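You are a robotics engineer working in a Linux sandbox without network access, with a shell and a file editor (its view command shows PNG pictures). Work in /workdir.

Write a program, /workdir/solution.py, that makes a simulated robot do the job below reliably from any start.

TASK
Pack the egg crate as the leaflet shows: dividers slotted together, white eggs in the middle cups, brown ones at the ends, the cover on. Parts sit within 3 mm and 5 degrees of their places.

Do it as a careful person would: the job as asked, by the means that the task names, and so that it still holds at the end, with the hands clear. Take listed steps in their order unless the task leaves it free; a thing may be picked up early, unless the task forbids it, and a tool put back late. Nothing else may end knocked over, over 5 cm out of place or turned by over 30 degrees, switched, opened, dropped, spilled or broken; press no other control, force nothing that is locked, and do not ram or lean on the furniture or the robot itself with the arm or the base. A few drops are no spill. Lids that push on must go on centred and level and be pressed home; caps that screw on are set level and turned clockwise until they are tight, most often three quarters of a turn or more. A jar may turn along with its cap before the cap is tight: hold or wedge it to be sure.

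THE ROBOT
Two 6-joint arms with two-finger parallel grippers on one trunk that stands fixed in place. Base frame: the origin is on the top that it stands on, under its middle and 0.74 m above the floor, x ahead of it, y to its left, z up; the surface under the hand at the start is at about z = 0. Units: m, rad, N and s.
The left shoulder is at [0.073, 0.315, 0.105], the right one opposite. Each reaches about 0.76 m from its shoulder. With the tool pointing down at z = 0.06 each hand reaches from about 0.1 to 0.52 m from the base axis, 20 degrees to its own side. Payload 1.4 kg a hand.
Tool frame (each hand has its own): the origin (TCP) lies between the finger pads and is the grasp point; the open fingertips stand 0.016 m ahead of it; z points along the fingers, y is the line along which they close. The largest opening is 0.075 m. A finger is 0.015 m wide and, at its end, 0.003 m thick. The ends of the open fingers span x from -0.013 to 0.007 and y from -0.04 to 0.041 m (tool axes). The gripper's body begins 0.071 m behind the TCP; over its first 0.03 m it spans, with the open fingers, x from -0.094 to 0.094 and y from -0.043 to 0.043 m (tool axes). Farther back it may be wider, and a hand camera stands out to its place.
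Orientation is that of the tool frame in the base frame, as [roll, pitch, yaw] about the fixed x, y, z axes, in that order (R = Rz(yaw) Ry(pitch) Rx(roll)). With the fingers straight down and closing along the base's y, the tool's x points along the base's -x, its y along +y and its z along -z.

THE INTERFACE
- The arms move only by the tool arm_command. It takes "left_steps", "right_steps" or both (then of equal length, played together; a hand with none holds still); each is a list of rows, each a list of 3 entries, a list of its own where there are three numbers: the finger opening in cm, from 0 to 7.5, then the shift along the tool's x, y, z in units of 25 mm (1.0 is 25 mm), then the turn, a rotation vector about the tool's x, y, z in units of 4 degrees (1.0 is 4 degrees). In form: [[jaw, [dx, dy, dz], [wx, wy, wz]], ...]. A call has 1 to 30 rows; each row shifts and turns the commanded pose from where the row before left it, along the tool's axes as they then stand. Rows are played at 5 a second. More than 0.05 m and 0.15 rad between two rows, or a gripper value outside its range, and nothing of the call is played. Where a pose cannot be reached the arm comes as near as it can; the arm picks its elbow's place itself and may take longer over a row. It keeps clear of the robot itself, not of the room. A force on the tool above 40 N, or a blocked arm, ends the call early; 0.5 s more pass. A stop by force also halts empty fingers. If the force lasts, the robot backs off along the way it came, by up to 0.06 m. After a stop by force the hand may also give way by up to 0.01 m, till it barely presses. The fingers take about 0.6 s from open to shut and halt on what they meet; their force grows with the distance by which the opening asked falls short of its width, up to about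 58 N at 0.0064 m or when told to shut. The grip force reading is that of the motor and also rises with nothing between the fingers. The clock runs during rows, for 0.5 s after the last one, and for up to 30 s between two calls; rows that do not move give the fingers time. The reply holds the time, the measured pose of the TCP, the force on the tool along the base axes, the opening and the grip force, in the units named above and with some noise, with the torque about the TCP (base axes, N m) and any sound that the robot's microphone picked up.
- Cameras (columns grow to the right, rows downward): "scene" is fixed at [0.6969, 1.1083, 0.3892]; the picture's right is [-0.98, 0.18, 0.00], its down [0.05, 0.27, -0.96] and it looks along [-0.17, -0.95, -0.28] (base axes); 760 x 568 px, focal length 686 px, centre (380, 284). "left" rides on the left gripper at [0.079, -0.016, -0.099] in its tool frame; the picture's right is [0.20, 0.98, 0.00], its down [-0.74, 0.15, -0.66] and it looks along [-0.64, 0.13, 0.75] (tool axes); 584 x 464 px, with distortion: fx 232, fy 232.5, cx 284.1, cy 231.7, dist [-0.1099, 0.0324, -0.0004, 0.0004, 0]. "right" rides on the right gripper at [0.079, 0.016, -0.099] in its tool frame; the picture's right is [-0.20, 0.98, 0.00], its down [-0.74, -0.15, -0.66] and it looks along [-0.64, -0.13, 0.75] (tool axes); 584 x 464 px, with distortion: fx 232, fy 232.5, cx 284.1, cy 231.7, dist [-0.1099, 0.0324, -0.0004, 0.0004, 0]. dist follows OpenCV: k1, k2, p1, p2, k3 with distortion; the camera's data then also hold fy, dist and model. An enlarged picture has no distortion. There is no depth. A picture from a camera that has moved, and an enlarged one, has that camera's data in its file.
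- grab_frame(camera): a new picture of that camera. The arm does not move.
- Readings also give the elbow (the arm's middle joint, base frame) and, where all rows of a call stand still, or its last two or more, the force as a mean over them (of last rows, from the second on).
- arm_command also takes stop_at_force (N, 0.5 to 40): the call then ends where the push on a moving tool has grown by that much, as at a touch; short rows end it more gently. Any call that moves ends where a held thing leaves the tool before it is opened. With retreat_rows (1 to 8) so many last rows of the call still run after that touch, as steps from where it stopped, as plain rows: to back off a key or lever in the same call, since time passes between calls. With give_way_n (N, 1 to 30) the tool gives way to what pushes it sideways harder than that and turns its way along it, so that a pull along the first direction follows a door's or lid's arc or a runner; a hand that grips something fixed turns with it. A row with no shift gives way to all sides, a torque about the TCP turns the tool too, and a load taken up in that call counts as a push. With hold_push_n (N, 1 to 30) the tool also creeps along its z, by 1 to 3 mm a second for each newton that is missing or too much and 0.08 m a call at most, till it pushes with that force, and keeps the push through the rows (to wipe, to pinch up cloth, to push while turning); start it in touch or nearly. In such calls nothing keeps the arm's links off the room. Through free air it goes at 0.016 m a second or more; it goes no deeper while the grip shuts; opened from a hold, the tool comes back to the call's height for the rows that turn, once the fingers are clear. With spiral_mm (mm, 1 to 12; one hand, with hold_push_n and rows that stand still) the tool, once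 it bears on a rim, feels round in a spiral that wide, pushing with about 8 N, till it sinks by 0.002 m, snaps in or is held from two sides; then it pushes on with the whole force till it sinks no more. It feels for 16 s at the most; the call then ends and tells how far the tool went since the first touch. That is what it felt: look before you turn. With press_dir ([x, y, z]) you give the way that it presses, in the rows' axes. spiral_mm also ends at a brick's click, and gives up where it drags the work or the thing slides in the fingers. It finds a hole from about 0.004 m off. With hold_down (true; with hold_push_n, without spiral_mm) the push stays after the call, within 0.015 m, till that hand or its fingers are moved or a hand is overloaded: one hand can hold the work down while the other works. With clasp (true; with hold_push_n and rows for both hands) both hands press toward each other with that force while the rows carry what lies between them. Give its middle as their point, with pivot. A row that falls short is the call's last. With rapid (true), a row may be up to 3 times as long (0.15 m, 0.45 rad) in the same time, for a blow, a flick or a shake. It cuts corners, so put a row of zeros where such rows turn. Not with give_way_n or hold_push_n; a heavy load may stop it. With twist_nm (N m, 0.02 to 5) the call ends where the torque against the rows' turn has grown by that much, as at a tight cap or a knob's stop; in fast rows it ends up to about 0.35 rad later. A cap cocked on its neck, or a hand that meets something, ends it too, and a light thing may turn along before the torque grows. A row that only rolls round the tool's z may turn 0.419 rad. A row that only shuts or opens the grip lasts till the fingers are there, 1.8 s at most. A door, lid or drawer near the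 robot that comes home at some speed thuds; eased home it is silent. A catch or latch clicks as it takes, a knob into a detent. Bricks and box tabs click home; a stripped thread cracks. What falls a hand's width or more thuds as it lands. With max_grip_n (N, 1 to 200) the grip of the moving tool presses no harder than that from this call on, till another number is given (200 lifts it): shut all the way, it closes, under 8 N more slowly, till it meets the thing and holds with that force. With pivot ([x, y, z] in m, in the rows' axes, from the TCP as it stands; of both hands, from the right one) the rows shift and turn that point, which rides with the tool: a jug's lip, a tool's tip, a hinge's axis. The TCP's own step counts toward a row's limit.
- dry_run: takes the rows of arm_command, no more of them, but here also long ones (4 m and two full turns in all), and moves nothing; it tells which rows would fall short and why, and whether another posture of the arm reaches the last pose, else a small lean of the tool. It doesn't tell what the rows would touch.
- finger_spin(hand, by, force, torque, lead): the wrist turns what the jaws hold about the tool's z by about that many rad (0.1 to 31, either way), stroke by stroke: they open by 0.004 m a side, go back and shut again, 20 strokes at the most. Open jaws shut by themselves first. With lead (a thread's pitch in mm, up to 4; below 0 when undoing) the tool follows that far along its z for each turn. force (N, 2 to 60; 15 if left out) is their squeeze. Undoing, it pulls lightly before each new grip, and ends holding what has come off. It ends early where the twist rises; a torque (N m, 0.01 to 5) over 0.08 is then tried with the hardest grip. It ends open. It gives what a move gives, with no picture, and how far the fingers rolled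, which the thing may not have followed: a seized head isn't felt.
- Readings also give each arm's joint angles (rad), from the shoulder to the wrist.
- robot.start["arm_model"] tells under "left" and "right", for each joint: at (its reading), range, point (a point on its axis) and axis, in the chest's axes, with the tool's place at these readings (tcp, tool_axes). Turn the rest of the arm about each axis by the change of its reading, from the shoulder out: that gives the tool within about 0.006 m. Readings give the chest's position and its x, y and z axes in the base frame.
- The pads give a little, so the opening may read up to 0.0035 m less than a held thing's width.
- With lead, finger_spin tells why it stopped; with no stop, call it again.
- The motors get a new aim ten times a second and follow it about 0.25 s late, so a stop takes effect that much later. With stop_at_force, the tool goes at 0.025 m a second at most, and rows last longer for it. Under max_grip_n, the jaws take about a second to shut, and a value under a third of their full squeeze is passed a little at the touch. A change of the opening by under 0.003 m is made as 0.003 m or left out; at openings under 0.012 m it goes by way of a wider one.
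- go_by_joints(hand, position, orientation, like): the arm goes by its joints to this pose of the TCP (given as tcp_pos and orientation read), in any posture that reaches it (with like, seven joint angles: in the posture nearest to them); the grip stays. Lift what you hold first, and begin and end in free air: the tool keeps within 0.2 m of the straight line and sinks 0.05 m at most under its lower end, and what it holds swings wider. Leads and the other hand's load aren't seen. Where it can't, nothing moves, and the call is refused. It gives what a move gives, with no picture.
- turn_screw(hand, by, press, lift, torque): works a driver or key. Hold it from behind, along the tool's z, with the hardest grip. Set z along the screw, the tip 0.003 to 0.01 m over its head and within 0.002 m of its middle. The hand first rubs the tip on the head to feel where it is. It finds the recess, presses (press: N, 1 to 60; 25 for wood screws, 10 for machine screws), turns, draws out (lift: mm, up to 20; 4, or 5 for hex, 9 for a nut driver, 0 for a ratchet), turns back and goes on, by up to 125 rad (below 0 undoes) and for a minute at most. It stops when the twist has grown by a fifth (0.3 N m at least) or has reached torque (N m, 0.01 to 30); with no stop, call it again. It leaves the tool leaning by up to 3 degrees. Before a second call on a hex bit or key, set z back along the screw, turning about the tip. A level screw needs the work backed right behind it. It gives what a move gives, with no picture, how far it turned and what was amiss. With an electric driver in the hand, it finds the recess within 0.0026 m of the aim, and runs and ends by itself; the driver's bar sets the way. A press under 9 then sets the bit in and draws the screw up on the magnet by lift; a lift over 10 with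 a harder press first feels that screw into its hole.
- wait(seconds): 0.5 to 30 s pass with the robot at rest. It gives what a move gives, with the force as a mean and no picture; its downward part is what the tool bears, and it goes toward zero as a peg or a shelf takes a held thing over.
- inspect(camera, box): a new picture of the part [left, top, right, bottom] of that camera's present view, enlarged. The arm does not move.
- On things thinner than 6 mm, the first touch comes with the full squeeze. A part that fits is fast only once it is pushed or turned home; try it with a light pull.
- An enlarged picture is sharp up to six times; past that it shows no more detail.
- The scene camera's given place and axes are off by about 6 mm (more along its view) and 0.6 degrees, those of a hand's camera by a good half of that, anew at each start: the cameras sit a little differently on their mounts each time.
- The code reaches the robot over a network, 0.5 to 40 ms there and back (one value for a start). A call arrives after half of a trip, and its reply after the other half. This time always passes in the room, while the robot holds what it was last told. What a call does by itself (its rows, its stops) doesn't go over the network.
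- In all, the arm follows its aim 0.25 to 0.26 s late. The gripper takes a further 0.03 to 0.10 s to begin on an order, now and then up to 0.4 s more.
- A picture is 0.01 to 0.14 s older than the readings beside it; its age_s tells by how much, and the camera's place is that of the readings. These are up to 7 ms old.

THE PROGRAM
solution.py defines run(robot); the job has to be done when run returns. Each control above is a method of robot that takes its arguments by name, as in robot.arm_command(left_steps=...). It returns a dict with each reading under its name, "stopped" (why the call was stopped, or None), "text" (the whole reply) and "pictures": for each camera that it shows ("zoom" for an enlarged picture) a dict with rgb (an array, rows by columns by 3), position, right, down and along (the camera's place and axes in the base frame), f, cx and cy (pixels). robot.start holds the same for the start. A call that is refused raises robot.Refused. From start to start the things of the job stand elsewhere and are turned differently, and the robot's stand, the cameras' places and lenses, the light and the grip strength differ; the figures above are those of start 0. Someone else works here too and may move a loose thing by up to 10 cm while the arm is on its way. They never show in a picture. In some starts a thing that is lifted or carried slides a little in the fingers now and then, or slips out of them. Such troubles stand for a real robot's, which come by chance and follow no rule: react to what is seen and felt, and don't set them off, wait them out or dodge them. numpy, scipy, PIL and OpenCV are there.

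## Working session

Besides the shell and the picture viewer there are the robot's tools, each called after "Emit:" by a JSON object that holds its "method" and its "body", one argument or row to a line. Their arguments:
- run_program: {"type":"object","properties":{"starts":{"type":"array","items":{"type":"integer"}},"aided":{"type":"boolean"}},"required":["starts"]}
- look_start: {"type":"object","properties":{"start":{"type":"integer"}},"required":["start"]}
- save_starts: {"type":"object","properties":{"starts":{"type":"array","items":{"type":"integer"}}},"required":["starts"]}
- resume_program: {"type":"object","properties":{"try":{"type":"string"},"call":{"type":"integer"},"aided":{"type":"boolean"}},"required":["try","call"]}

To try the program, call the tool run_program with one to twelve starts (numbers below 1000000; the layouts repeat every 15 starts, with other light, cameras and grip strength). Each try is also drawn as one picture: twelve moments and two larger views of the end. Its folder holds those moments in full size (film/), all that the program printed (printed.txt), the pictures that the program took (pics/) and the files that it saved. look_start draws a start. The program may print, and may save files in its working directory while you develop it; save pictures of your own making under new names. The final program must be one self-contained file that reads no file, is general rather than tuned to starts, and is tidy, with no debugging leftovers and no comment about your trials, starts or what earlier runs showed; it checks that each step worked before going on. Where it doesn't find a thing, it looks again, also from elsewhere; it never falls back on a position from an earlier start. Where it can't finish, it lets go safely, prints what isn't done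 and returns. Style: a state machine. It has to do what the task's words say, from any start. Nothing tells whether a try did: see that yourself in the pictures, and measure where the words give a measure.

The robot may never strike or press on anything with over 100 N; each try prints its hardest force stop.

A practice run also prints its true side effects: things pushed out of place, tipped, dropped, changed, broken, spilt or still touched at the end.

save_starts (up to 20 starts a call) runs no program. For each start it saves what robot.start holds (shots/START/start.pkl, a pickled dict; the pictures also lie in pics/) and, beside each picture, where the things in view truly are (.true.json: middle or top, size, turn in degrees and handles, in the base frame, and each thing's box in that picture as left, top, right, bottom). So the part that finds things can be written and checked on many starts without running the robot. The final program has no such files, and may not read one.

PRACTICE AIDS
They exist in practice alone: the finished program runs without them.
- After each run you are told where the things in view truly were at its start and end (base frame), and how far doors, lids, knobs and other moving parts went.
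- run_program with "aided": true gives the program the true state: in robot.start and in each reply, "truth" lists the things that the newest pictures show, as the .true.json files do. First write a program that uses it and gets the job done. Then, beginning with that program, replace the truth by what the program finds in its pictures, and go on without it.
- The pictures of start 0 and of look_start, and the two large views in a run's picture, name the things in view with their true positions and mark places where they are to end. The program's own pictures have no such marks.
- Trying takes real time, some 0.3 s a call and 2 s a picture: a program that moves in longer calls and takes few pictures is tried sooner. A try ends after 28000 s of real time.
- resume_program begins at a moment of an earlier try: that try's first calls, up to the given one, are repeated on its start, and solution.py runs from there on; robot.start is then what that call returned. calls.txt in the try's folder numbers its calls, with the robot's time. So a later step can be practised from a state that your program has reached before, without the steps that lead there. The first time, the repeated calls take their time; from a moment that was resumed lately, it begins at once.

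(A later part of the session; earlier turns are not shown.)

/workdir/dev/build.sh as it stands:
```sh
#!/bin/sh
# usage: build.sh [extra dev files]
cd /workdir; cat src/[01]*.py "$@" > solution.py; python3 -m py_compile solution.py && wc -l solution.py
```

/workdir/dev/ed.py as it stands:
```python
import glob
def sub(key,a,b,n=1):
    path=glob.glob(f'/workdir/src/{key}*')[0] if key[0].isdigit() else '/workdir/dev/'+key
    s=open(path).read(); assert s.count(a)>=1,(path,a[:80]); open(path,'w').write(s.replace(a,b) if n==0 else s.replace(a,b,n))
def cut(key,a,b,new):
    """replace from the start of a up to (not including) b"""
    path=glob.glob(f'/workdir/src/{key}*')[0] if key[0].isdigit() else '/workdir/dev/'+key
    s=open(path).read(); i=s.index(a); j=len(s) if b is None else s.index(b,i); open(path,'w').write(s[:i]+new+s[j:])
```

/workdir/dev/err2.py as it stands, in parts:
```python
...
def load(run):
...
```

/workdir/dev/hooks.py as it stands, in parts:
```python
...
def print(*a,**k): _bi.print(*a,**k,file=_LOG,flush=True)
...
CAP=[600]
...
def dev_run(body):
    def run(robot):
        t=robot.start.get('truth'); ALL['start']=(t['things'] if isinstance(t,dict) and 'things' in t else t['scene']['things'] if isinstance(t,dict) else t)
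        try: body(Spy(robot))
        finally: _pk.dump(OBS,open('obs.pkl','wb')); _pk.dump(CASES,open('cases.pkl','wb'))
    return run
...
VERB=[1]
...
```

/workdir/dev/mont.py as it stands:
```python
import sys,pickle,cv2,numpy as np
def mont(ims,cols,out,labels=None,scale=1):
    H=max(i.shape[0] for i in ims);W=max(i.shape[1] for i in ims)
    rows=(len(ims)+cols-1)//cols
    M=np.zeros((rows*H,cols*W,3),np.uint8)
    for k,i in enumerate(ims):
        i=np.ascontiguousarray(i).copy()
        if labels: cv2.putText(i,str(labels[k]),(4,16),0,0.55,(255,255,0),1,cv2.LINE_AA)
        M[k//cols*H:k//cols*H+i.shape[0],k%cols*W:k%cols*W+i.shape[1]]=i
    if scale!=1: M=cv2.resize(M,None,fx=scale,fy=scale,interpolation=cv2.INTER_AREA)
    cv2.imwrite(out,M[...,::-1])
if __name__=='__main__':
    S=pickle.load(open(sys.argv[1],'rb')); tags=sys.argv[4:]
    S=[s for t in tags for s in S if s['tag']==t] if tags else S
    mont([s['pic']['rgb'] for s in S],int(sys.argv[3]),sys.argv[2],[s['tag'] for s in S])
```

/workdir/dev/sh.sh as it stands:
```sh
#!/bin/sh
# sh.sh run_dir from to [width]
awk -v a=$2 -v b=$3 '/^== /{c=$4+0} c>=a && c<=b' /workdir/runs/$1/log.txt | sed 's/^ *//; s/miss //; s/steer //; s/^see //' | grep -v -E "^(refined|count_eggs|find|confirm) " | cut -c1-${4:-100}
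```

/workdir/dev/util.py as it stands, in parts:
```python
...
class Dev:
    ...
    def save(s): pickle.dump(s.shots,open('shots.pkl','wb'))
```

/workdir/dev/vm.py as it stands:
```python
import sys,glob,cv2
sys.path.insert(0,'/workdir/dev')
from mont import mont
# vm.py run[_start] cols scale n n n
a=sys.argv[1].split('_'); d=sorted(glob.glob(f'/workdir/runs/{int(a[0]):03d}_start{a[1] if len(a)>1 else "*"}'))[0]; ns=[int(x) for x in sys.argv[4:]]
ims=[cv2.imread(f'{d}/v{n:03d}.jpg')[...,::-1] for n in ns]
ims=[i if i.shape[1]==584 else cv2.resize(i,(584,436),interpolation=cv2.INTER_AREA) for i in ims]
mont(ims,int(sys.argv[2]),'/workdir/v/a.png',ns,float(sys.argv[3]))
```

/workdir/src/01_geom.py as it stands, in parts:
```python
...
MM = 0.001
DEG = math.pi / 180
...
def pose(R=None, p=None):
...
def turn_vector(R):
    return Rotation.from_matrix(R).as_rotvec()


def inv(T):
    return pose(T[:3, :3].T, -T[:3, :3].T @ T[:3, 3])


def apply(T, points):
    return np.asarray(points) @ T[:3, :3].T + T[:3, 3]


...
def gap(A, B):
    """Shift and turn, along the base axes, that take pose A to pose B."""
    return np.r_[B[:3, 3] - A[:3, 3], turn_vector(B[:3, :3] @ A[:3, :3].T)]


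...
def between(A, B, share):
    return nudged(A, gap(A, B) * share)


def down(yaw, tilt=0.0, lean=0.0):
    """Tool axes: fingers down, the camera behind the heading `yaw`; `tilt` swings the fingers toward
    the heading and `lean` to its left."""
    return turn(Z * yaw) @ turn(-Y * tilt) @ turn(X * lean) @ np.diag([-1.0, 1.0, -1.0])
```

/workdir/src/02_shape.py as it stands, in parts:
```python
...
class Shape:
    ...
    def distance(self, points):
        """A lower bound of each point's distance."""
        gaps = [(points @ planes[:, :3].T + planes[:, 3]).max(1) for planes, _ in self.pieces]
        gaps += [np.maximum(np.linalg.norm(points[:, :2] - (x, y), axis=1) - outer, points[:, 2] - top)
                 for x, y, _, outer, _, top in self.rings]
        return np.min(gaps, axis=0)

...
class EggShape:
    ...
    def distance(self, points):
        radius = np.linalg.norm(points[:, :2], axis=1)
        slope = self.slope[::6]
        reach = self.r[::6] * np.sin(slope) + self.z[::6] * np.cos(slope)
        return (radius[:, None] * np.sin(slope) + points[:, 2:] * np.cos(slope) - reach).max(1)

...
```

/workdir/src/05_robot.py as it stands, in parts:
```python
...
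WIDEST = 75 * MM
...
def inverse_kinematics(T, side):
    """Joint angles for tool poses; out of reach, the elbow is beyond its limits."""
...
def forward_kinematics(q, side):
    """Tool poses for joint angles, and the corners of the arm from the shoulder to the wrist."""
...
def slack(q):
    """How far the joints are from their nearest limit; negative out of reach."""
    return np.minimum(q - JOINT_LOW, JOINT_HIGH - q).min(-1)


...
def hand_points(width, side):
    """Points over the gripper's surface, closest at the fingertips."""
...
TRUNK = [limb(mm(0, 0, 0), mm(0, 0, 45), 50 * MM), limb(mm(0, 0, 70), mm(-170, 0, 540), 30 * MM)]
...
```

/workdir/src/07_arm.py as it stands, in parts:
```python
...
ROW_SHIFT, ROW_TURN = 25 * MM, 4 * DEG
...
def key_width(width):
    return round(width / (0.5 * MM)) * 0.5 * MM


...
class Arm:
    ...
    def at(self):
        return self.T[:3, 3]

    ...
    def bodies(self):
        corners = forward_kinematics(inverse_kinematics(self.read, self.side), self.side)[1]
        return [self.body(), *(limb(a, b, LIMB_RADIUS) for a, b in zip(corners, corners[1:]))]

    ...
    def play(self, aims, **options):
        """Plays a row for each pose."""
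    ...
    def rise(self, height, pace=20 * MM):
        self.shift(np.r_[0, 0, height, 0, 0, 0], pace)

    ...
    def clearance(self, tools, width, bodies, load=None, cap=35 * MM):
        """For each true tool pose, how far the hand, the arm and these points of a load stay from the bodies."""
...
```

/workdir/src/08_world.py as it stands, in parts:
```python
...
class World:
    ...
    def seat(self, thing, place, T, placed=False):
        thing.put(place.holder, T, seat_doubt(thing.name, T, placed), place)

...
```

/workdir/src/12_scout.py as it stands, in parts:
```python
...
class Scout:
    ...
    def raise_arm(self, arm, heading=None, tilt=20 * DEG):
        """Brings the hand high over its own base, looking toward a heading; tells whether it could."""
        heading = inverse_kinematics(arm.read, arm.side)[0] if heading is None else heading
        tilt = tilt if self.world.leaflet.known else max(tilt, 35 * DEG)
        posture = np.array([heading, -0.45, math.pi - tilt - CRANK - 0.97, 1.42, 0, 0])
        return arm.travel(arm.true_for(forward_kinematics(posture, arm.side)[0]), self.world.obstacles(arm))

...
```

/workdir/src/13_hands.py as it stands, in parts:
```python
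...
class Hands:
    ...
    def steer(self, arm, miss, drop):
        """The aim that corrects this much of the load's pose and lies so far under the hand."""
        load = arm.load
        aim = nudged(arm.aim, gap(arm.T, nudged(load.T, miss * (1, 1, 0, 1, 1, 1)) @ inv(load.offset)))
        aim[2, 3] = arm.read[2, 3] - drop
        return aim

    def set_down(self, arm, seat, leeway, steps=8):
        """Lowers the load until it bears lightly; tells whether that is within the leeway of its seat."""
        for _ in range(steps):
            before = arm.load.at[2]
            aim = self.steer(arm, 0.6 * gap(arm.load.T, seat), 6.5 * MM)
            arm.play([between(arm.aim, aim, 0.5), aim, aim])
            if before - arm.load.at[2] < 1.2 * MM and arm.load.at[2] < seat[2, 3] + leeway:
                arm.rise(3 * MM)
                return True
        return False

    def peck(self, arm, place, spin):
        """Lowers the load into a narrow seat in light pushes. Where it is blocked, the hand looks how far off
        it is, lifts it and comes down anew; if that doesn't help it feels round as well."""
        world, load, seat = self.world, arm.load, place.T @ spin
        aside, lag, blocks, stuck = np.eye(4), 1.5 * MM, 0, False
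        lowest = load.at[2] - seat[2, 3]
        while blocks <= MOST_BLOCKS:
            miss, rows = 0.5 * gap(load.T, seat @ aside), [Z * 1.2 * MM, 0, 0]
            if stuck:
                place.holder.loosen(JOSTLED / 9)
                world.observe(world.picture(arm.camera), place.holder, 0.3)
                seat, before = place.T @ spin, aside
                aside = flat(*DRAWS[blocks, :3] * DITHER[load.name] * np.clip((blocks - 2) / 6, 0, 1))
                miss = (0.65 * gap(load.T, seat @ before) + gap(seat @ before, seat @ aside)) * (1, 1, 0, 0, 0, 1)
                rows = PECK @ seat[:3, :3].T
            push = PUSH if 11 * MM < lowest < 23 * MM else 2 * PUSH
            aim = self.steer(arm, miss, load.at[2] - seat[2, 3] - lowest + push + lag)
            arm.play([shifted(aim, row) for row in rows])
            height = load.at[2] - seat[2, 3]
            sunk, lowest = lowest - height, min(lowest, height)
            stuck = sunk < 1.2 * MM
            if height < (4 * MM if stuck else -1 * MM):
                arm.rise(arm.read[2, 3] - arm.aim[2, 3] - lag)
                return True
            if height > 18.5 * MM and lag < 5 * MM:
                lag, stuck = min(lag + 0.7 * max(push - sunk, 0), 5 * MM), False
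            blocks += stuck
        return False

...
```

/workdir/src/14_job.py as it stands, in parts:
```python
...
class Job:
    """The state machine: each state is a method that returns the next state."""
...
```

```bash
cd /workdir; cat > /tmp/e.py <<'EOF'
exec(open('/workdir/dev/ed.py').read())
cut('13','''    def set_down(''','''    def peck(''','''    def set_down(self, arm, seat, leeway, steps=8):
        """Lowers the load until it bears lightly; tells whether that is within the leeway of its seat."""
        stalls = 0
        for _ in range(steps):
            before = arm.load.at[2]
            aim = self.steer(arm, 0.6 * gap(arm.load.T, seat), 6.5 * MM)
            arm.play([between(arm.aim, aim, 0.5), aim, aim])
            stalls = stalls + 1 if before - arm.load.at[2] < 1.2 * MM else 0
            if stalls and arm.load.at[2] - seat[2, 3] < (4 * MM if stalls < 3 else leeway):
                arm.rise(3 * MM)
                return True
        return False

''')
EOF
python3 /tmp/e.py; sh dev/build.sh dev/hooks.py dev/job.py
```

```text
2431 solution.py
```

Emit:
{"method": "run_program", "body": {
  "starts": [30,36,41,42,43,44],
  "aided": true
}}

```text
start 30: the program ran to its end; ended at 485 s after 340 calls; force stops 0; side effects: none; picture: runs/033_start30/film.png
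truly, at the start (base frame, m): egg crate middle [0.414, 0.224, 0.014], turned 123.0 degrees; long divider middle [0.619, 0.4, 0.019], turned -135.0 degrees; short divider middle [0.555, 0.463, 0.019], turned -135.0 degrees; short divider middle [0.587, 0.431, 0.019], turned -135.0 degrees; brown hen egg middle [0.247, -0.021, 0.038], turned -135.0 degrees; white hen egg middle [0.302, 0.035, 0.038], turned -135.0 degrees; brown hen egg middle [0.192, -0.076, 0.038], turned -135.0 degrees; brown hen egg middle [0.247, 0.09, 0.038], turned -135.0 degrees; white hen egg middle [0.136, -0.021, 0.038], turned -135.0 degrees; brown hen egg middle [0.192, 0.035, 0.038], turned -135.0 degrees; crate cover middle [0.762, 0.174, 0.047], turned -95.0 degrees; leaflet middle [0.516, -0.177, 0.133], turned -133.0 degrees
truly, at the end (base frame, m): egg crate middle [0.414, 0.224, 0.014], turned 123.0 degrees; long divider middle [0.414, 0.224, 0.024], turned 123.0 degrees; short divider middle [0.43, 0.198, 0.024], turned -147.0 degrees; short divider middle [0.398, 0.249, 0.024], turned -147.0 degrees; brown hen egg middle [0.422, 0.157, 0.041], turned -101.0 degrees; white hen egg middle [0.389, 0.207, 0.041], turned -102.0 degrees; brown hen egg middle [0.472, 0.19, 0.041], turned -72.0 degrees; brown hen egg middle [0.356, 0.257, 0.041], turned -102.0 degrees; white hen egg middle [0.439, 0.24, 0.041], turned -71.0 degrees; brown hen egg middle [0.406, 0.29, 0.041], turned -87.0 degrees; crate cover middle [0.414, 0.223, 0.058], turned -57.0 degrees
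setbacks 0 reseats 0 open [] calls 340 cpu 68

start 36: the program ran to its end; ended at 550 s after 377 calls; force stops 0; side effects: none; picture: runs/033_start36/film.png
truly, at the start (base frame, m): egg crate middle [0.451, 0.149, 0.014], turned 54.0 degrees; long divider middle [0.583, 0.435, 0.019], turned -135.0 degrees; short divider middle [0.52, 0.499, 0.019], turned -135.0 degrees; short divider middle [0.552, 0.467, 0.019], turned -135.0 degrees; brown hen egg middle [0.211, 0.015, 0.038], turned -135.0 degrees; white hen egg middle [0.267, 0.07, 0.038], turned -135.0 degrees; brown hen egg middle [0.156, -0.04, 0.038], turned -135.0 degrees; brown hen egg middle [0.264, 0.327, 0.028], turned 132.0 degrees; white hen egg middle [0.101, 0.015, 0.038], turned -135.0 degrees; brown hen egg middle [0.156, 0.07, 0.038], turned -135.0 degrees; crate cover middle [0.735, 0.329, 0.047], turned -61.0 degrees; leaflet middle [0.507, -0.114, 0.133], turned -133.0 degrees
truly, at the end (base frame, m): egg crate middle [0.45, 0.149, 0.014], turned 54.0 degrees; long divider middle [0.45, 0.149, 0.024], turned -126.0 degrees; short divider middle [0.468, 0.173, 0.024], turned 144.0 degrees; short divider middle [0.433, 0.125, 0.024], turned 144.0 degrees; brown hen egg middle [0.51, 0.18, 0.041], turned -67.0 degrees; white hen egg middle [0.426, 0.167, 0.041], turned -81.0 degrees; brown hen egg middle [0.439, 0.083, 0.041], turned -106.0 degrees; brown hen egg middle [0.391, 0.119, 0.041], turned 137.0 degrees; white hen egg middle [0.475, 0.131, 0.041], turned 23.0 degrees; brown hen egg middle [0.462, 0.215, 0.041], turned -51.0 degrees; crate cover middle [0.451, 0.148, 0.058], turned 54.0 degrees
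setbacks 2 reseats 0 open [] calls 377 cpu 90

start 41: the program ran to its end; ended at 80 s after 52 calls; force stops 0; side effects: none; picture: runs/033_start41/film.png
truly, at the start (base frame, m): egg crate middle [0.334, 0.289, 0.014], turned -134.0 degrees; long divider middle [0.513, 0.506, 0.019], turned -135.0 degrees; short divider middle [0.449, 0.569, 0.019], turned -135.0 degrees; short divider middle [0.481, 0.537, 0.019], turned -135.0 degrees; brown hen egg middle [0.141, 0.086, 0.038], turned -135.0 degrees; white hen egg middle [0.196, 0.141, 0.038], turned -135.0 degrees; brown hen egg middle [0.086, 0.03, 0.038], turned -135.0 degrees; brown hen egg middle [0.141, 0.196, 0.038], turned -135.0 degrees; white hen egg middle [0.03, 0.086, 0.038], turned -135.0 degrees; brown hen egg middle [0.086, 0.141, 0.038], turned -135.0 degrees; crate cover middle [0.635, 0.395, 0.047], turned -13.0 degrees; leaflet middle [0.372, -0.007, 0.133], turned -141.0 degrees
truly, at the end (base frame, m): egg crate middle [0.334, 0.289, 0.014], turned -134.0 degrees; long divider middle [0.334, 0.288, 0.024], turned -134.0 degrees; short divider middle [0.449, 0.569, 0.019], turned -135.0 degrees; short divider middle [0.481, 0.537, 0.019], turned -135.0 degrees; brown hen egg middle [0.141, 0.086, 0.038], turned -135.0 degrees; white hen egg middle [0.196, 0.141, 0.038], turned -135.0 degrees; brown hen egg middle [0.086, 0.03, 0.038], turned -135.0 degrees; brown hen egg middle [0.141, 0.196, 0.038], turned -135.0 degrees; white hen egg middle [0.03, 0.086, 0.038], turned -135.0 degrees; brown hen egg middle [0.086, 0.141, 0.038], turned -135.0 degrees; crate cover middle [0.635, 0.395, 0.047], turned -13.0 degrees; leaflet middle [0.372, -0.007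, 0.133], turned -141.0 degrees
setbacks 5 reseats 1 open ['long', 'short', 'short', 'brown', 'brown', 'white', 'white', 'brown', 'brown', 'cover'] calls 52 cpu 24

start 42: the program ran to its end; ended at 603 s after 417 calls; force stops 0; side effects: none; picture: runs/033_start42/film.png
truly, at the start (base frame, m): egg crate middle [0.487, 0.18, 0.014], turned 22.0 degrees; long divider middle [0.583, 0.435, 0.019], turned -135.0 degrees; short divider middle [0.52, 0.499, 0.019], turned -135.0 degrees; short divider middle [0.552, 0.467, 0.019], turned -135.0 degrees; brown hen egg middle [0.211, 0.015, 0.038], turned -135.0 degrees; white hen egg middle [0.267, 0.07, 0.038], turned -135.0 degrees; brown hen egg middle [0.116, -0.125, 0.028], turned -101.0 degrees; brown hen egg middle [0.211, 0.125, 0.038], turned -135.0 degrees; white hen egg middle [0.101, 0.015, 0.038], turned -135.0 degrees; brown hen egg middle [0.156, 0.07, 0.038], turned -135.0 degrees; crate cover middle [0.719, 0.362, 0.047], turned 87.0 degrees; leaflet middle [0.558, -0.073, 0.133], turned -134.0 degrees
truly, at the end (base frame, m): egg crate middle [0.487, 0.18, 0.014], turned 22.0 degrees; long divider middle [0.486, 0.18, 0.024], turned -158.0 degrees; short divider middle [0.515, 0.191, 0.024], turned 112.0 degrees; short divider middle [0.459, 0.168, 0.024], turned 112.0 degrees; brown hen egg middle [0.554, 0.174, 0.041], turned -5.0 degrees; white hen egg middle [0.498, 0.152, 0.041], turned -118.0 degrees; brown hen egg middle [0.42, 0.185, 0.041], turned -49.0 degrees; brown hen egg middle [0.443, 0.13, 0.041], turned -110.0 degrees; white hen egg middle [0.476, 0.208, 0.041], turned 8.0 degrees; brown hen egg middle [0.531, 0.23, 0.041], turned -81.0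 degrees; crate cover middle [0.487, 0.178, 0.058], turned 22.0 degrees
setbacks 2 reseats 2 open [] calls 417 cpu 113

start 43: the program ran to its end; ended at 632 s after 406 calls; force stops 0; side effects: none; picture: runs/033_start43/film.png
truly, at the start (base frame, m): egg crate middle [0.329, 0.21, 0.014], turned 101.0 degrees; long divider middle [0.583, 0.364, 0.019], turned -135.0 degrees; short divider middle [0.52, 0.428, 0.019], turned -135.0 degrees; short divider middle [0.552, 0.396, 0.019], turned -135.0 degrees; brown hen egg middle [0.211, -0.056, 0.038], turned -135.0 degrees; white hen egg middle [0.267, -0.001, 0.038], turned -135.0 degrees; brown hen egg middle [0.253, -0.202, 0.028], turned -48.0 degrees; brown hen egg middle [0.211, 0.054, 0.038], turned -135.0 degrees; white hen egg middle [0.101, -0.056, 0.038], turned -135.0 degrees; brown hen egg middle [0.156, -0.001, 0.038], turned -135.0 degrees; crate cover middle [0.724, 0.17, 0.047], turned -125.0 degrees; leaflet middle [0.522, -0.124, 0.133], turned -135.0 degrees
truly, at the end (base frame, m): egg crate middle [0.329, 0.21, 0.014], turned 101.0 degrees; long divider middle [0.329, 0.21, 0.024], turned 101.0 degrees; short divider middle [0.334, 0.18, 0.024], turned -169.0 degrees; short divider middle [0.323, 0.239, 0.024], turned -169.0 degrees; brown hen egg middle [0.347, 0.274, 0.041], turned -3.0 degrees; white hen egg middle [0.358, 0.216, 0.041], turned -137.0 degrees; brown hen egg middle [0.311, 0.145, 0.041], turned 4.0 degrees; brown hen egg middle [0.369, 0.157, 0.041], turned 19.0 degrees; white hen egg middle [0.299, 0.204, 0.041], turned -79.0 degrees; brown hen egg middle [0.288, 0.263, 0.041], turned -92.0 degrees; crate cover middle [0.328,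 0.209, 0.058], turned 101.0 degrees
setbacks 3 reseats 0 open [] calls 406 cpu 111

start 44: the program ran to its end; ended at 649 s after 556 calls; force stops 0; side effects: none; picture: runs/033_start44/film.png
truly, at the start (base frame, m): egg crate middle [0.357, 0.267, 0.014], turned -80.0 degrees; long divider middle [0.583, 0.435, 0.019], turned -135.0 degrees; short divider middle [0.52, 0.499, 0.019], turned -135.0 degrees; short divider middle [0.552, 0.467, 0.019], turned -135.0 degrees; brown hen egg middle [0.211, 0.015, 0.038], turned -135.0 degrees; white hen egg middle [0.267, 0.07, 0.038], turned -135.0 degrees; brown hen egg middle [0.0, -0.13, 0.021], turned -145.0 degrees; brown hen egg middle [0.243, 0.188, 0.021], turned 21.0 degrees; white hen egg middle [0.101, 0.015, 0.038], turned -135.0 degrees; brown hen egg middle [0.156, 0.07, 0.038], turned -135.0 degrees; crate cover middle [0.752, 0.213, 0.047], turned 165.0 degrees; leaflet middle [0.48, -0.094, 0.133], turned -134.0 degrees
truly, at the end (base frame, m): egg crate middle [0.357, 0.267, 0.014], turned -80.0 degrees; long divider middle [0.357, 0.267, 0.024], turned 100.0 degrees; short divider middle [0.362, 0.237, 0.024], turned -170.0 degrees; short divider middle [0.352, 0.297, 0.024], turned -170.0 degrees; brown hen egg middle [0.211, 0.015, 0.038], turned -135.0 degrees; white hen egg middle [0.267, 0.07, 0.038], turned -135.0 degrees; brown hen egg middle [0.0, -0.13, 0.021], turned -145.0 degrees; brown hen egg middle [0.338, 0.203, 0.041], turned -20.0 degrees; white hen egg middle [0.101, 0.015, 0.038], turned -135.0 degrees; brown hen egg middle [0.156, 0.07, 0.038], turned -135.0 degrees; crate cover middle [0.752, 0.213, 0.047], turned 165.0 degrees; leaflet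 middle [0.48, -0.094, 0.133], turned -134.0 degrees
setbacks 387 reseats 0 open ['brown', 'brown', 'white', 'white', 'brown', 'cover'] calls 556 cpu 59
```

```bash
cd /workdir; python3 dev/sum.py 33 | cut -c1-420 | awk '!seen[substr($0,8,60)]++ || /####/' | head -60; grep -h GLANCE runs/033*/log.txt | awk '{printf "%s>%s/%s ", $2,$(NF),$(NF-2)}' | tr -d ')'
```

```text
#### 033_start30
[[] leaf 3/0.4 cove 3/0.5 crat 2/0.3 long 2/0.1 b1 w1 b1 b1 w1 b1] L:long/35 <13 pecks> L:short/25 <12 pecks> L:short/20 <10 pecks> L:white/10 L:white/10 L:brown/10 L:brown/10 L:brown/10 L:brown/10 INSP l0/0.3 s0/0.0 s0/0.0 b0/0.8 w0/0.8 b1/1.2 b1/0.8 w0/0.2 b0/0.7 DRAG@267 L:cover/45(END 700,184,-0->spot 340,480) L:cover/15(HANDLE 341,480,-0->cover 406,225) 
  *339 The crate is packed.*
#### 033_start36
[[] leaf 15/-0.2 cove 14/0.2 crat 15/-0.3 long 14/-0.1 b14 w15 b14 w14 b14 b15(tilt 1/0 h-69)] L:long/20 <7 pecks> L:short/15 <12 pecks> L:short/15 <15 pecks> L:brown/1(SHELL 249,330,29->brown 375,120) L:white/10 L:white/20 L:brown/10 L:brown/10 L:brown/10 
  *262 Setback: the left arm stopped: stopped in row 7 (left hand): the held thing left the tool; the commanded pose * SEARCH@271 [[]] L:brown/10 J:brown 
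  *284 Setback: things have moved.* L:brown/8(SHELL 143,-38,42->brown 423,83) INSP l0/0.1 s0/0.1 s0/0.0 b1/0.8 w1/1.1 b0/0.2 w0/0.7 b1/1.8 b2/1.5 L:cover/40(END 720,329,0->spot 340,390) L:cover/10(HANDLE 342,391,-0->cover 430,147) 
#### 033_start41
[[] leaf 5/-0.3 cove 2/-0.6 crat 4/-0.2 long 3/-0.1 b4 b4 w3 w4 b4 b4] L:long/15 J:long 
  *24 The long one doesn't sit well.* <9 pecks> 
  *46 Setback: no long one can be brought to its place.* SEARCH@47 [[]] 
  *48 Setback: no long one can be brought to its place.* SEARCH@48 [[]] 
  *49 Setback: no long one can be brought to its place.* SEARCH@49 [[]] 
  *50 Setback: no long one can be brought to its place.* SEARCH@50 [[]] 
  *51 Setback: no long one can be brought to its place.* 
  *51 Not done: long, short, short, brown, brown, white, white, brown, brown, cover not in place.*
#### 033_start42
[[] leaf 2/0.2 cove 4/0.1 crat 3/0.2 long 3/0.1 b2 b2 w2 w3 b2 b2(tilt 3/0 h177)] L:long/25 <6 pecks> L:short/20 <7 pecks> L:short/15 <6 pecks> L:brown/10(SHELL 115,-121,29->brown 415,186) L:white/10 L:white/10 L:brown/10 L:brown/10 L:brown/20 
  *291 The brown one doesn't sit well.* L:brown/21(SHELL_TIGHTLY 549,175,40->brown 549,176) 
  *329 The white one doesn't sit well.* INSP l0/0.0 s0/0.1 s1/0.3 b1/1.1 b0/0.2 w0/0.5 w6/3.5 b1/1.2 b1/1.6 L:white/11(SHELL_TIGHTLY 493,153,41->white 494,153) INSP l0/0.1 s0/0.0 s1/0.5 b1/1.0 b0/0.4 w0/0.5 w1/0.8 b1/1.2 b1/1.9 L:cover/50(END 714,365,0->spot 340,390) L:cover/20(HANDLE 340,390,0->cover 482,181) J:cover 
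#### 033_start43
[[] leaf 3/-0.2 cove 3/0.2 crat 3/-0.2 long 3/-0.0 b2 b2 w2 w3 b2 b5(tilt 3/0 h-74)] L:long/20 <10 pecks> L:short/15 <8 pecks> L:short/15 <7 pecks> R:brown/21(SHELL 250,-204,29->brown 308,146) L:white/10 L:white/10 
  *185 Setback: the left arm stopped: stopped in row 9 (left hand): the held thing left the tool; the commanded pose * SEARCH@197 [[]] L:white/10 L:brown/10 
  *224 Setback: the left arm stopped: stopped in row 8 (left hand): the held thing left the tool; the commanded pose * SEARCH@236 [[]] R:brown/4(SHELL 0,105,21->egg 154,-111) 
  *247 Setback: the right arm finds no free way.* L:brown/16(SHELL 3,106,21->egg 209,55) L:brown/10 L:brown/10 L:brown/15 INSP l0/0.5 s0/0.0 s0/0.3 b3/3.1 w0/0.5 b1/1.6 b1/1.1 w3/3.1 b1/1.5 L:cover/45(END 721,171,-0->spot 310,480) L:cover/10(HANDLE 311,481,-0->cover 323,210) 
#### 033_start44
[[] leaf 3/-0.2 cove 4/0.2 crat 4/0.5 long 4/0.1 w4 b3 b5(tilt 82/84 h110) b3 w3 b2(tilt 91/84 h49)] L:long/25 <8 pecks> L:short/20 <10 pecks> L:short/15 <10 pecks> L:brown/44(SHELL 242,191,21->brown 334,205) L:brown/24(SHELL -2,-133,21->egg 208,126) 
  *163 !! left hand out of reach, approached as far as the arm can row 24 (row 24: the arm would meet the other arm; * 
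  *163 Setback: the left arm stopped: it fell short.* 
  *555 Not done: brown, brown, white, white, brown, cover not in place.*
0.4>1.0/1 0.1>0.5/1 0.7>0.7/1 0.2>0.5/1 0.3>1.2/2 0.2>0.5/1 0.5>1.1/2 0.3>0.6/1 0.7>0.0/0 0.4>0.5/1 0.4>0.3/0 18.2>29.4/34 0.8>1.9/3 0.4>2.1/3 0.3>1.0/1 0.2>1.0/1 0.1>1.1/2 2.5>1.9/2 84.4>84.4/85 30.4>30.2/32 31.5>28.1/31 0.2>18.8/19 0.6>0.3/1 0.4>0.2/0 1.6>1.3/1 0.7>0.5/1 0.5>1.0/5 84.2>83.6/84 83.6>83.4/84 45.2>45.9/45 0.1>3.4/6 0.2>0.5/1 44.7>44.7/37 0.9>1.0/2 83.9>83.7/84 0.3>0.7/1 83.8>83.3/84 
```

```bash
cd /workdir; sh dev/sh.sh 033_start41 0 48 130 | tail -62
```

```text
v11 left left: s0.94 n175 (-0.1 -0.4 0.3 | -0.16 0.19 0.19)
v11 left rack: s0.85 n170 (-1.6 0.6 -0.2 | -0.56 0.50 0.28)
v11 left long: s0.64 n272 (0.3 1.0 -1.1 | 0.27 -0.04 0.06)
v12 left rack: s0.71 n98 (-0.7 -0.6 0.9 | 0.07 0.35 0.18)
v12 left long: s0.65 n261 (-0.3 -0.4 0.7 | 0.29 0.20 0.01)
grip (0, 200) -> 3.1 54.7
v13 left long: s0.66 n110 (0.9 1.1 0.4 | 0.73 -0.77 0.12)
long TRUE d[-2.03 -1.76  1.03] tilt 1 (est 1.5)
== put call 24 cpu 15
v14 left crate: s0.96 n624 (1.1 0.6 0.6 | 0.14 -0.28 -0.10)
HELD long est-true [-0.42  0.05  1.92] yaw -0.1 tilt 2/1.1
v15 scene crate: s0.78 n563 (0.1 0.0 -0.0 | 0.02 0.03 0.00)
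v15 scene long: s0.63 n156 (0.1 -0.3 -1.5 | -0.86 0.06 -0.10)
HELD long est-true [-0.15  0.07  0.61] yaw -0.2 tilt 2/1.6
v16 left long: s0.50 n87 (0.0 0.1 -0.2 | 0.19 -0.00 -0.11)
v16 left long wide: s0.55 n100 (-2.2 -1.2 -3.2 | -3.57 4.26 0.84)
v17 left crate: s0.96 n582 (0.1 1.2 -0.2 | -0.01 0.01 0.09)
HELD long est-true [0.06 0.37 0.28] yaw 0.3 tilt 0/0.3
z 35.1 (0.6 0.3 -12.1 | -0.09 0.13 -0.13) drop 7.5 Fz 0.3
z 29.4 (-0.9 0.0 -9.3 | -0.09 0.15 0.06) drop 4.7 Fz 0.8
z 27.6 (-0.7 0.1 -8.4 | -0.05 0.11 0.06) drop 4.7 Fz 1.7
v18 left crate: s0.93 n558 (0.2 0.5 -0.4 | -0.00 -0.02 0.05)
z 27.2 (-0.6 0.5 -0.0 | 0.00 0.00 0.06) drop 4.7 Fz 2.6
v19 left crate: s0.94 n561 (-0.0 -0.1 -0.1 | -0.00 -0.03 -0.02)
z 26.8 (-0.4 0.4 -0.0 | -0.00 0.00 0.07) drop 4.8 Fz 2.3
z 23.5 (0.5 -0.1 -6.4 | -0.01 -0.06 0.02) drop 4.7 Fz -0.1
z 20.8 (0.1 -0.1 -5.0 | -0.01 -0.06 0.02) drop 7.7 Fz 1.1
z 14.7 (0.1 0.0 -1.9 | -0.01 -0.06 0.02) drop 7.7 Fz -0.5
z 10.9 (0.0 0.1 -0.1 | -0.00 -0.13 0.03) drop 7.7 Fz 4.6
grip (0.012,) -> 12.1 0.1
v20 left crate: s0.96 n655 (-0.1 -0.2 0.5 | 0.00 0.01 0.02)
v20 left long: s0.44 n128 (-0.3 -0.5 0.2 | 0.21 0.20 -0.04)
v20 left long wide: s0.69 n162 (2.7 -0.1 -5.1 | -5.15 -2.10 0.19)
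JUMP long
The long one doesn't sit well.
long TRUE d[-1.69  0.85 -5.39] tilt 0 (est 3.6)
== choose call 46 cpu 18
Setback: no long one can be brought to its place.
== recover call 46 cpu 18
== choose call 47 cpu 18
== search call 47 cpu 18
v21 left left: s0.85 n118 (-0.0 -0.3 -0.0 | -0.07 0.15 0.34)
v21 left rack: s0.86 n43 (-0.8 1.3 0.6 | 0.22 0.24 0.07)
v21 left board: s0.00 n0 (0.0 0.0 -0.0 | 0.01 -0.00 -0.00)
v21 left crate: s0.95 n652 (-0.2 0.7 -0.2 | -0.11 -0.03 0.08)
v21 left cover: s0.71 n293 (-0.5 0.4 -0.7 | 0.16 0.06 0.24)
v21 left leaflet: s0.69 n18 (-0.2 -0.6 0.0 | -0.00 -0.02 -0.10)
v21 left leaflet wide: s0.73 n19 (-2.0 1.3 -0.2 | -0.00 0.03 -1.24)
missing [] leaf 6/-0.4 cove 3/-0.6 crat 4/-0.2 long 283/0.8 b4 b5 w4 w4 b5 b5
== choose call 48 cpu 20
Setback: no long one can be brought to its place.
== recover call 48 cpu 20
== choose call 48 cpu 20
== search call 48 cpu 20
v22 left left: s0.83 n116 (-0.1 -0.3 0.0 | -0.08 0.13 0.30)
v22 left rack: s0.80 n40 (0.5 0.4 -0.0 | 0.06 0.18 -0.04)
v22 left board: s0.00 n0 (0.0 0.0 -0.0 | 0.01 -0.00 -0.00)
v22 left crate: s0.95 n652 (0.1 -0.2 -0.2 | -0.11 -0.09 -0.01)
v22 left cover: s0.72 n297 (-0.1 0.0 -0.3 | 0.16 0.02 0.13)
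v22 left leaflet: s0.62 n16 (-0.1 -0.3 -0.0 | 0.01 -0.01 -0.07)
v22 left leaflet wide: s0.73 n19 (-2.8 1.8 -0.1 | -0.00 0.02 -1.47)
missing [] leaf 6/-0.4 cove 3/-0.6 crat 4/-0.2 long 283/0.8 b4 b5 w4 w4 b5 b5
```

```bash
cd /workdir; grep -n -m1 -A12 "BY_SHELL cost.*egg \[20" runs/033_start44/log.txt | cut -c1-400; sed -n 160,170p runs/033_start44/calls.txt | cut -c1-200; grep -c Setback runs/033_start44/log.txt; grep Setback runs/033_start44/log.txt | sort | uniq -c; tail -12 runs/033_start44/log.txt | cut -c1-300
```

```text
271:   PLAN left brown at [  -2.29 -133.14   21.18] BY_SHELL cost 2.64 tilt 24 -> egg [208.28 126.07  38.04]
272-== take call 163 cpu 57
273-   see v61 scene brown: s0.89 n33 (-0.7 2.5 -0.2 | 6.75 7.52 0.22)
274-   GLANCE 83.8 -> TRUE d[-2.89 -0.62 -0.03] tilt 84 (est 83.3)
275-   !! left hand out of reach, approached as far as the arm can row 24 (row 24: the arm would meet the other arm; short by 0.015 m and 0.052 rad)
276-Setback: the left arm stopped: it fell short.
277-== recover call 168 cpu 57
278-   !! left hand out of reach, approached as far as the arm can row 2 (row 2: the arm would meet the other arm; short by 0.007 m and 0.0 rad)
279-Setback: the left arm stopped: it fell short.
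280-== recover call 169 cpu 57
281-   !! left hand out of reach, approached as far as the arm can row 2 (row 2: the arm would meet the other arm; short by 0.008 m and 0.0 rad)
282-Setback: the left arm stopped: it fell short.
283-== recover call 170 cpu 57
160 256.8 s arm_command
161 263.5 s arm_command
162 264.6 s arm_command
163 264.7 s inspect
164 270.0 s inspect
165 276.8 s arm_command
166 277.9 s arm_command
167 284.5 s arm_command
168 289.8 s arm_command
169 290.8 s arm_command
170 291.7 s arm_command
389
    389 Setback: the left arm stopped: it fell short.
   !! left hand out of reach, approached as far as the arm can row 2 (row 2: the arm would meet the other arm; short by 0.008 m and 0.0 rad)
Setback: the left arm stopped: it fell short.
== recover call 553 cpu 59
   !! left hand out of reach, approached as far as the arm can row 2 (row 2: the arm would meet the other arm; short by 0.008 m and 0.0 rad)
Setback: the left arm stopped: it fell short.
== recover call 554 cpu 59
   !! left hand out of reach, approached as far as the arm can row 2 (row 2: the arm would meet the other arm; short by 0.007 m and 0.0 rad)
Setback: the left arm stopped: it fell short.
== retire call 555 cpu 59
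   !! left hand out of reach, approached as far as the arm can row 1 (row 1: the arm would meet the other arm; short by 0.008 m and 0.017 rad)
Setback: the left arm stopped: it fell short.
Not done: brown, brown, white, white, brown, cover not in place.
```

View /workdir/runs/033_start44/film.png

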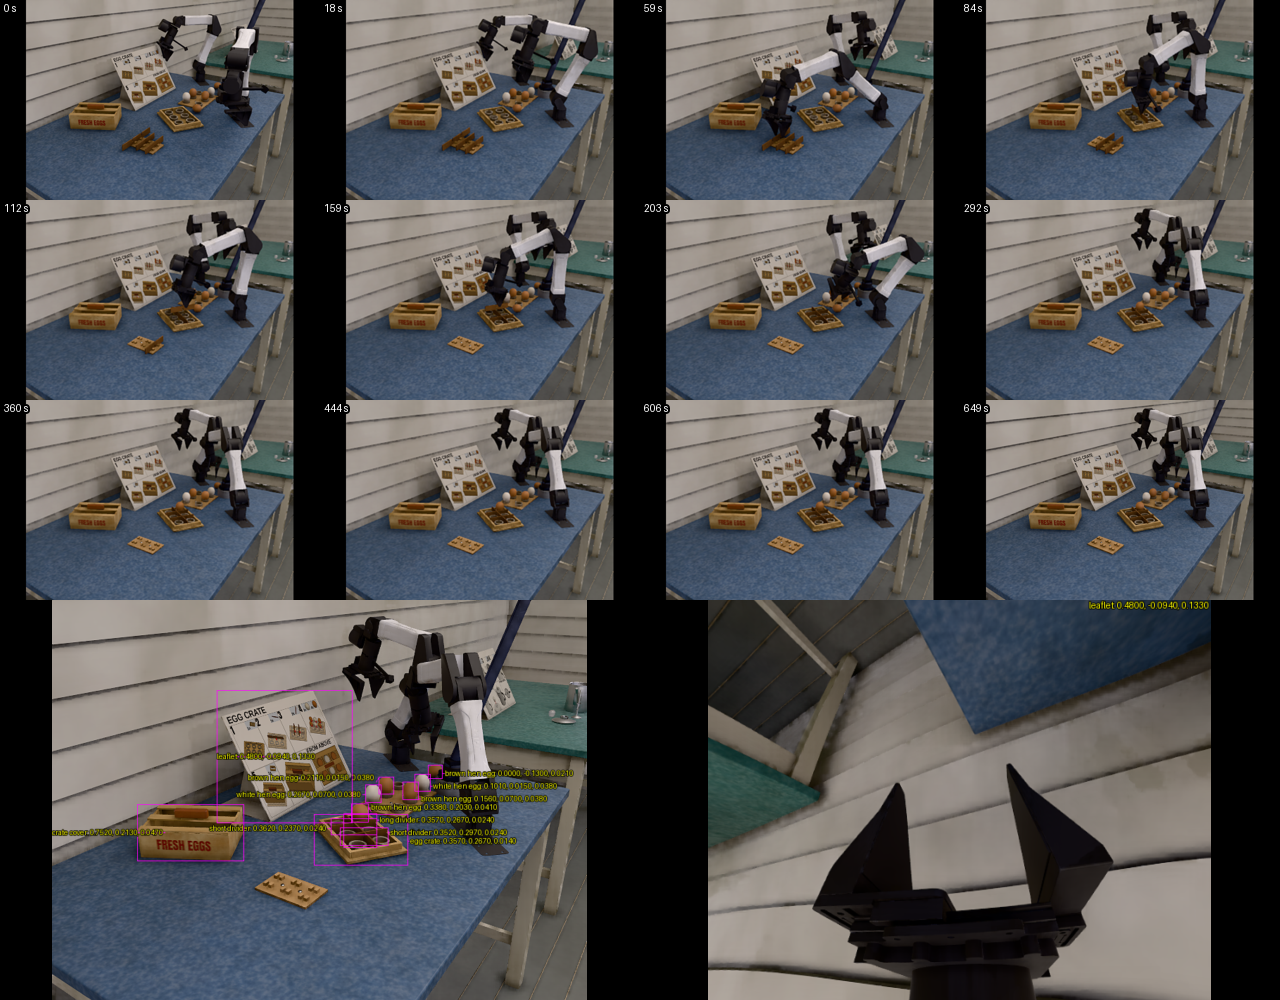

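```bash
cd /workdir; python3 dev/vm.py 033_start41 2 1 20 16; ls runs/033_start44 | head -20; ls runs/033_start44/film
```

```text
calls.txt
cases.pkl
film
film.png
log.txt
obs.pkl
pics
printed.txt
solution.py
v001.jpg
v002.jpg
v003.jpg
v004.jpg
v005.jpg
v006.jpg
v007.jpg
v008.jpg
v009.jpg
v010.jpg
v011.jpg
00_0s.png
01_18s.png
02_59s.png
03_84s.png
04_112s.png
05_159s.png
06_203s.png
07_292s.png
08_360s.png
09_444s.png
10_606s.png
11_649s.pngTraceback (most recent call last):
  File "/workdir/dev/vm.py", line 5, in <module>
    a=sys.argv[1].split('_'); d=sorted(glob.glob(f'/workdir/runs/{int(a[0]):03d}_start{a[1] if len(a)>1 else "*"}'))[0]; ns=[int(x) for x in sys.argv[4:]]
                                ~~~~~~~~~~~~~~~~~~~~~~~~~~~~~~~~~~~~~~~~~~~~~~~~~~~~~~~~~~~~~~~~~~~~~~~~~~~~~~~~~~~~^^^
IndexError: list index out of range
```

View /workdir/v/a.png

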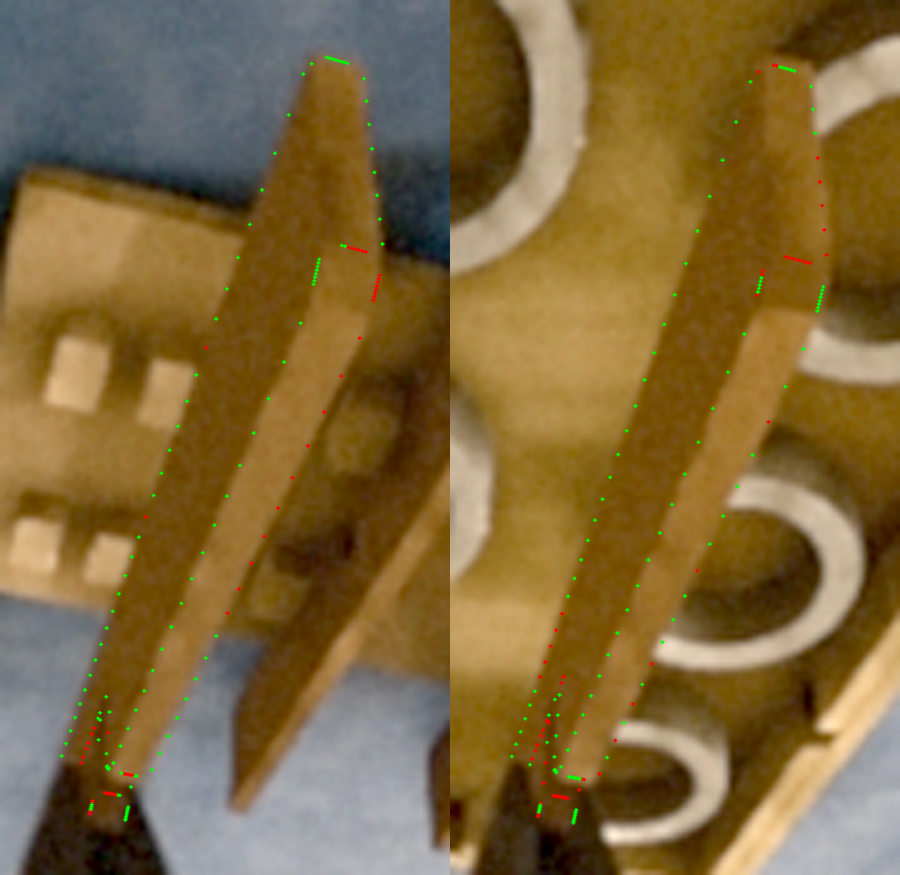

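```bash
cd /workdir; python3 dev/vm.py 33_41 2 1 20 16; python3 - <<'EOF'
import json,glob,numpy as np
from PIL import Image
fs=sorted(glob.glob('/workdir/runs/033_start44/pics/*.json'))
print(fs[-6:])
im=Image.open('/workdir/runs/033_start44/film/07_292s.png'); print(im.size)
im.crop((330,0,760,400)).resize((860,800)).save('/workdir/v/b.png')
EOF
sh dev/sh.sh 033_start44 140 163 130 | tail -22
```

```text
['/workdir/runs/033_start44/pics/171_zoom.json', '/workdir/runs/033_start44/pics/174_left.json', '/workdir/runs/033_start44/pics/182_left.json', '/workdir/runs/033_start44/pics/188_zoom.json', '/workdir/runs/033_start44/pics/194_zoom.json', '/workdir/runs/033_start44/pics/195_zoom.json']
(640, 400)
== choose call 153 cpu 50
PLAN left brown at [  -2.29 -133.14   21.18] BY_SHELL cost 2.64 tilt 24 -> egg [208.28 126.07  38.04]
== take call 163 cpu 57
v61 scene brown: s0.89 n33 (-0.7 2.5 -0.2 | 6.75 7.52 0.22)
GLANCE 83.8 -> TRUE d[-2.89 -0.62 -0.03] tilt 84 (est 83.3)
!! left hand out of reach, approached as far as the arm can row 24 (row 24: the arm would meet the other arm; short by 0.015 m and
Setback: the left arm stopped: it fell short.
```

View /workdir/v/a.png

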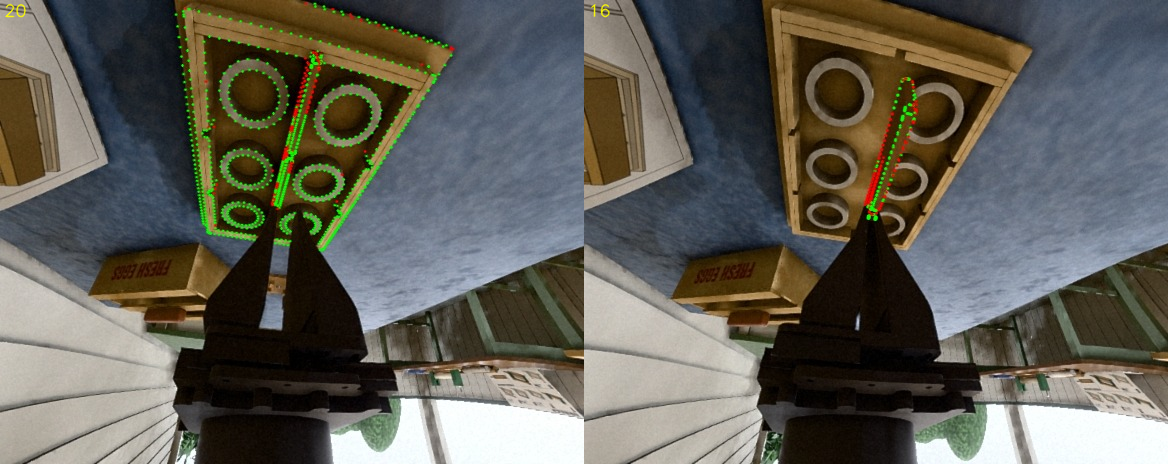

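View /workdir/v/b.png

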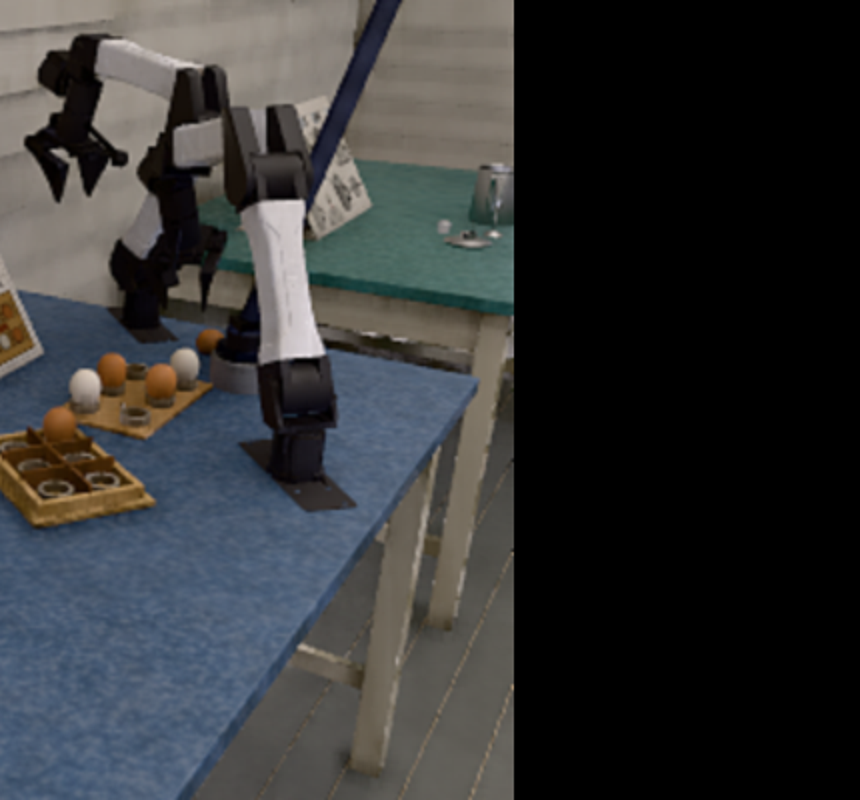

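```bash
cd /workdir; grep -l dry_run dev/*.py; grep -h -B1 -A3 dry_run dev/exp*.py | head -20; grep -rh -i "would fall\|would meet\|dry" runs/00[2-9]*/printed.txt runs/01*/printed.txt runs/0[12]*/log.txt 2>/dev/null | cut -c1-300 | sort | uniq -c | sort -rn | head -8; cat runs/033_start44/pics/182_left.json | head -c 900
```

```text
      1 {'stopped': None, 'text': 'left hand would fall short: row 1, 2, 3, 4 (row 1: joint 4 at its end (1 is at the shoulder); short by 0.478 m and 0.0 rad; no clear posture reaches the last pose from here)', 'left hand would fall short': 'row 1, 2, 3, 4 (row 1: joint 4 at its end (1 is at the shoulder); 
{"position": [0.3151, 0.2136, 0.2255], "right": [0.9105, -0.3835, 0.155], "down": [-0.3926, -0.9191, 0.032], "along": [0.1301, -0.0901, -0.9874], "f": 232.0, "cx": 284.1, "cy": 231.7, "fy": 232.5, "dist": [-0.1099, 0.0324, -0.0004, 0.0004, 0], "model": "radial", "age_s": 0.027}
```

```bash
cd /workdir; cat > dev/exp13.py <<'EOF'
VERB[0]=0; CAP[0]=2000
def _body(robot):
    job=Job(robot); w=job.world; L,R=w.arms
    job.scout.raise_arm(R,-60*DEG); job.scout.raise_arm(L,-10*DEG)
    rng=np.random.default_rng(1); out=[]
    for part,head in enumerate((-60,20,-110)):
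        if part: job.scout.raise_arm(R,head*DEG)
        q0=inverse_kinematics(L.aim,1); n=0
        while n<(200 if part==0 else 60):
            T=pose(down(rng.uniform(-np.pi,np.pi),rng.uniform(0,45)*DEG),[rng.uniform(-.12,.2),rng.uniform(-.25,.15),rng.uniform(.04,.2)])
            q=inverse_kinematics(T,1)
            if slack(q)<0.1: continue
            if L.clearance(T[None],WIDEST,TRUNK+R.bodies(),cap=.1)[0]>35*MM and T[2,3]>.04 and min(b.distance(apply(T,hand_points(key_width(WIDEST),1)),.2).min() for b in TRUNK+R.bodies())>90*MM: continue
            qs=q0+(q-q0)*np.r_[np.linspace(.15,.6,5),np.linspace(.6,1,26)[1:]][:,None]; Ts=forward_kinematics(qs,1)[0]
            rows=[]; A=L.aim
            for B in Ts:
                s=inv(A)@B; rows.append([7.5,(s[:3,3]/ROW_SHIFT).tolist(),(turn_vector(s[:3,:3])/ROW_TURN).tolist()]); A=B
            try: r=robot.dry_run(left_steps=rows)
            except robot.Refused as e: r={'text':'REFUSED '+str(e)}
            out.append((qs,R.read.copy(),r['text'])); n+=1
    _pk.dump(out,open('dry.pkl','wb'))
run=dev_run(_body)
EOF
sh dev/build.sh dev/hooks.py dev/exp13.py
```

```text
2393 solution.py
```

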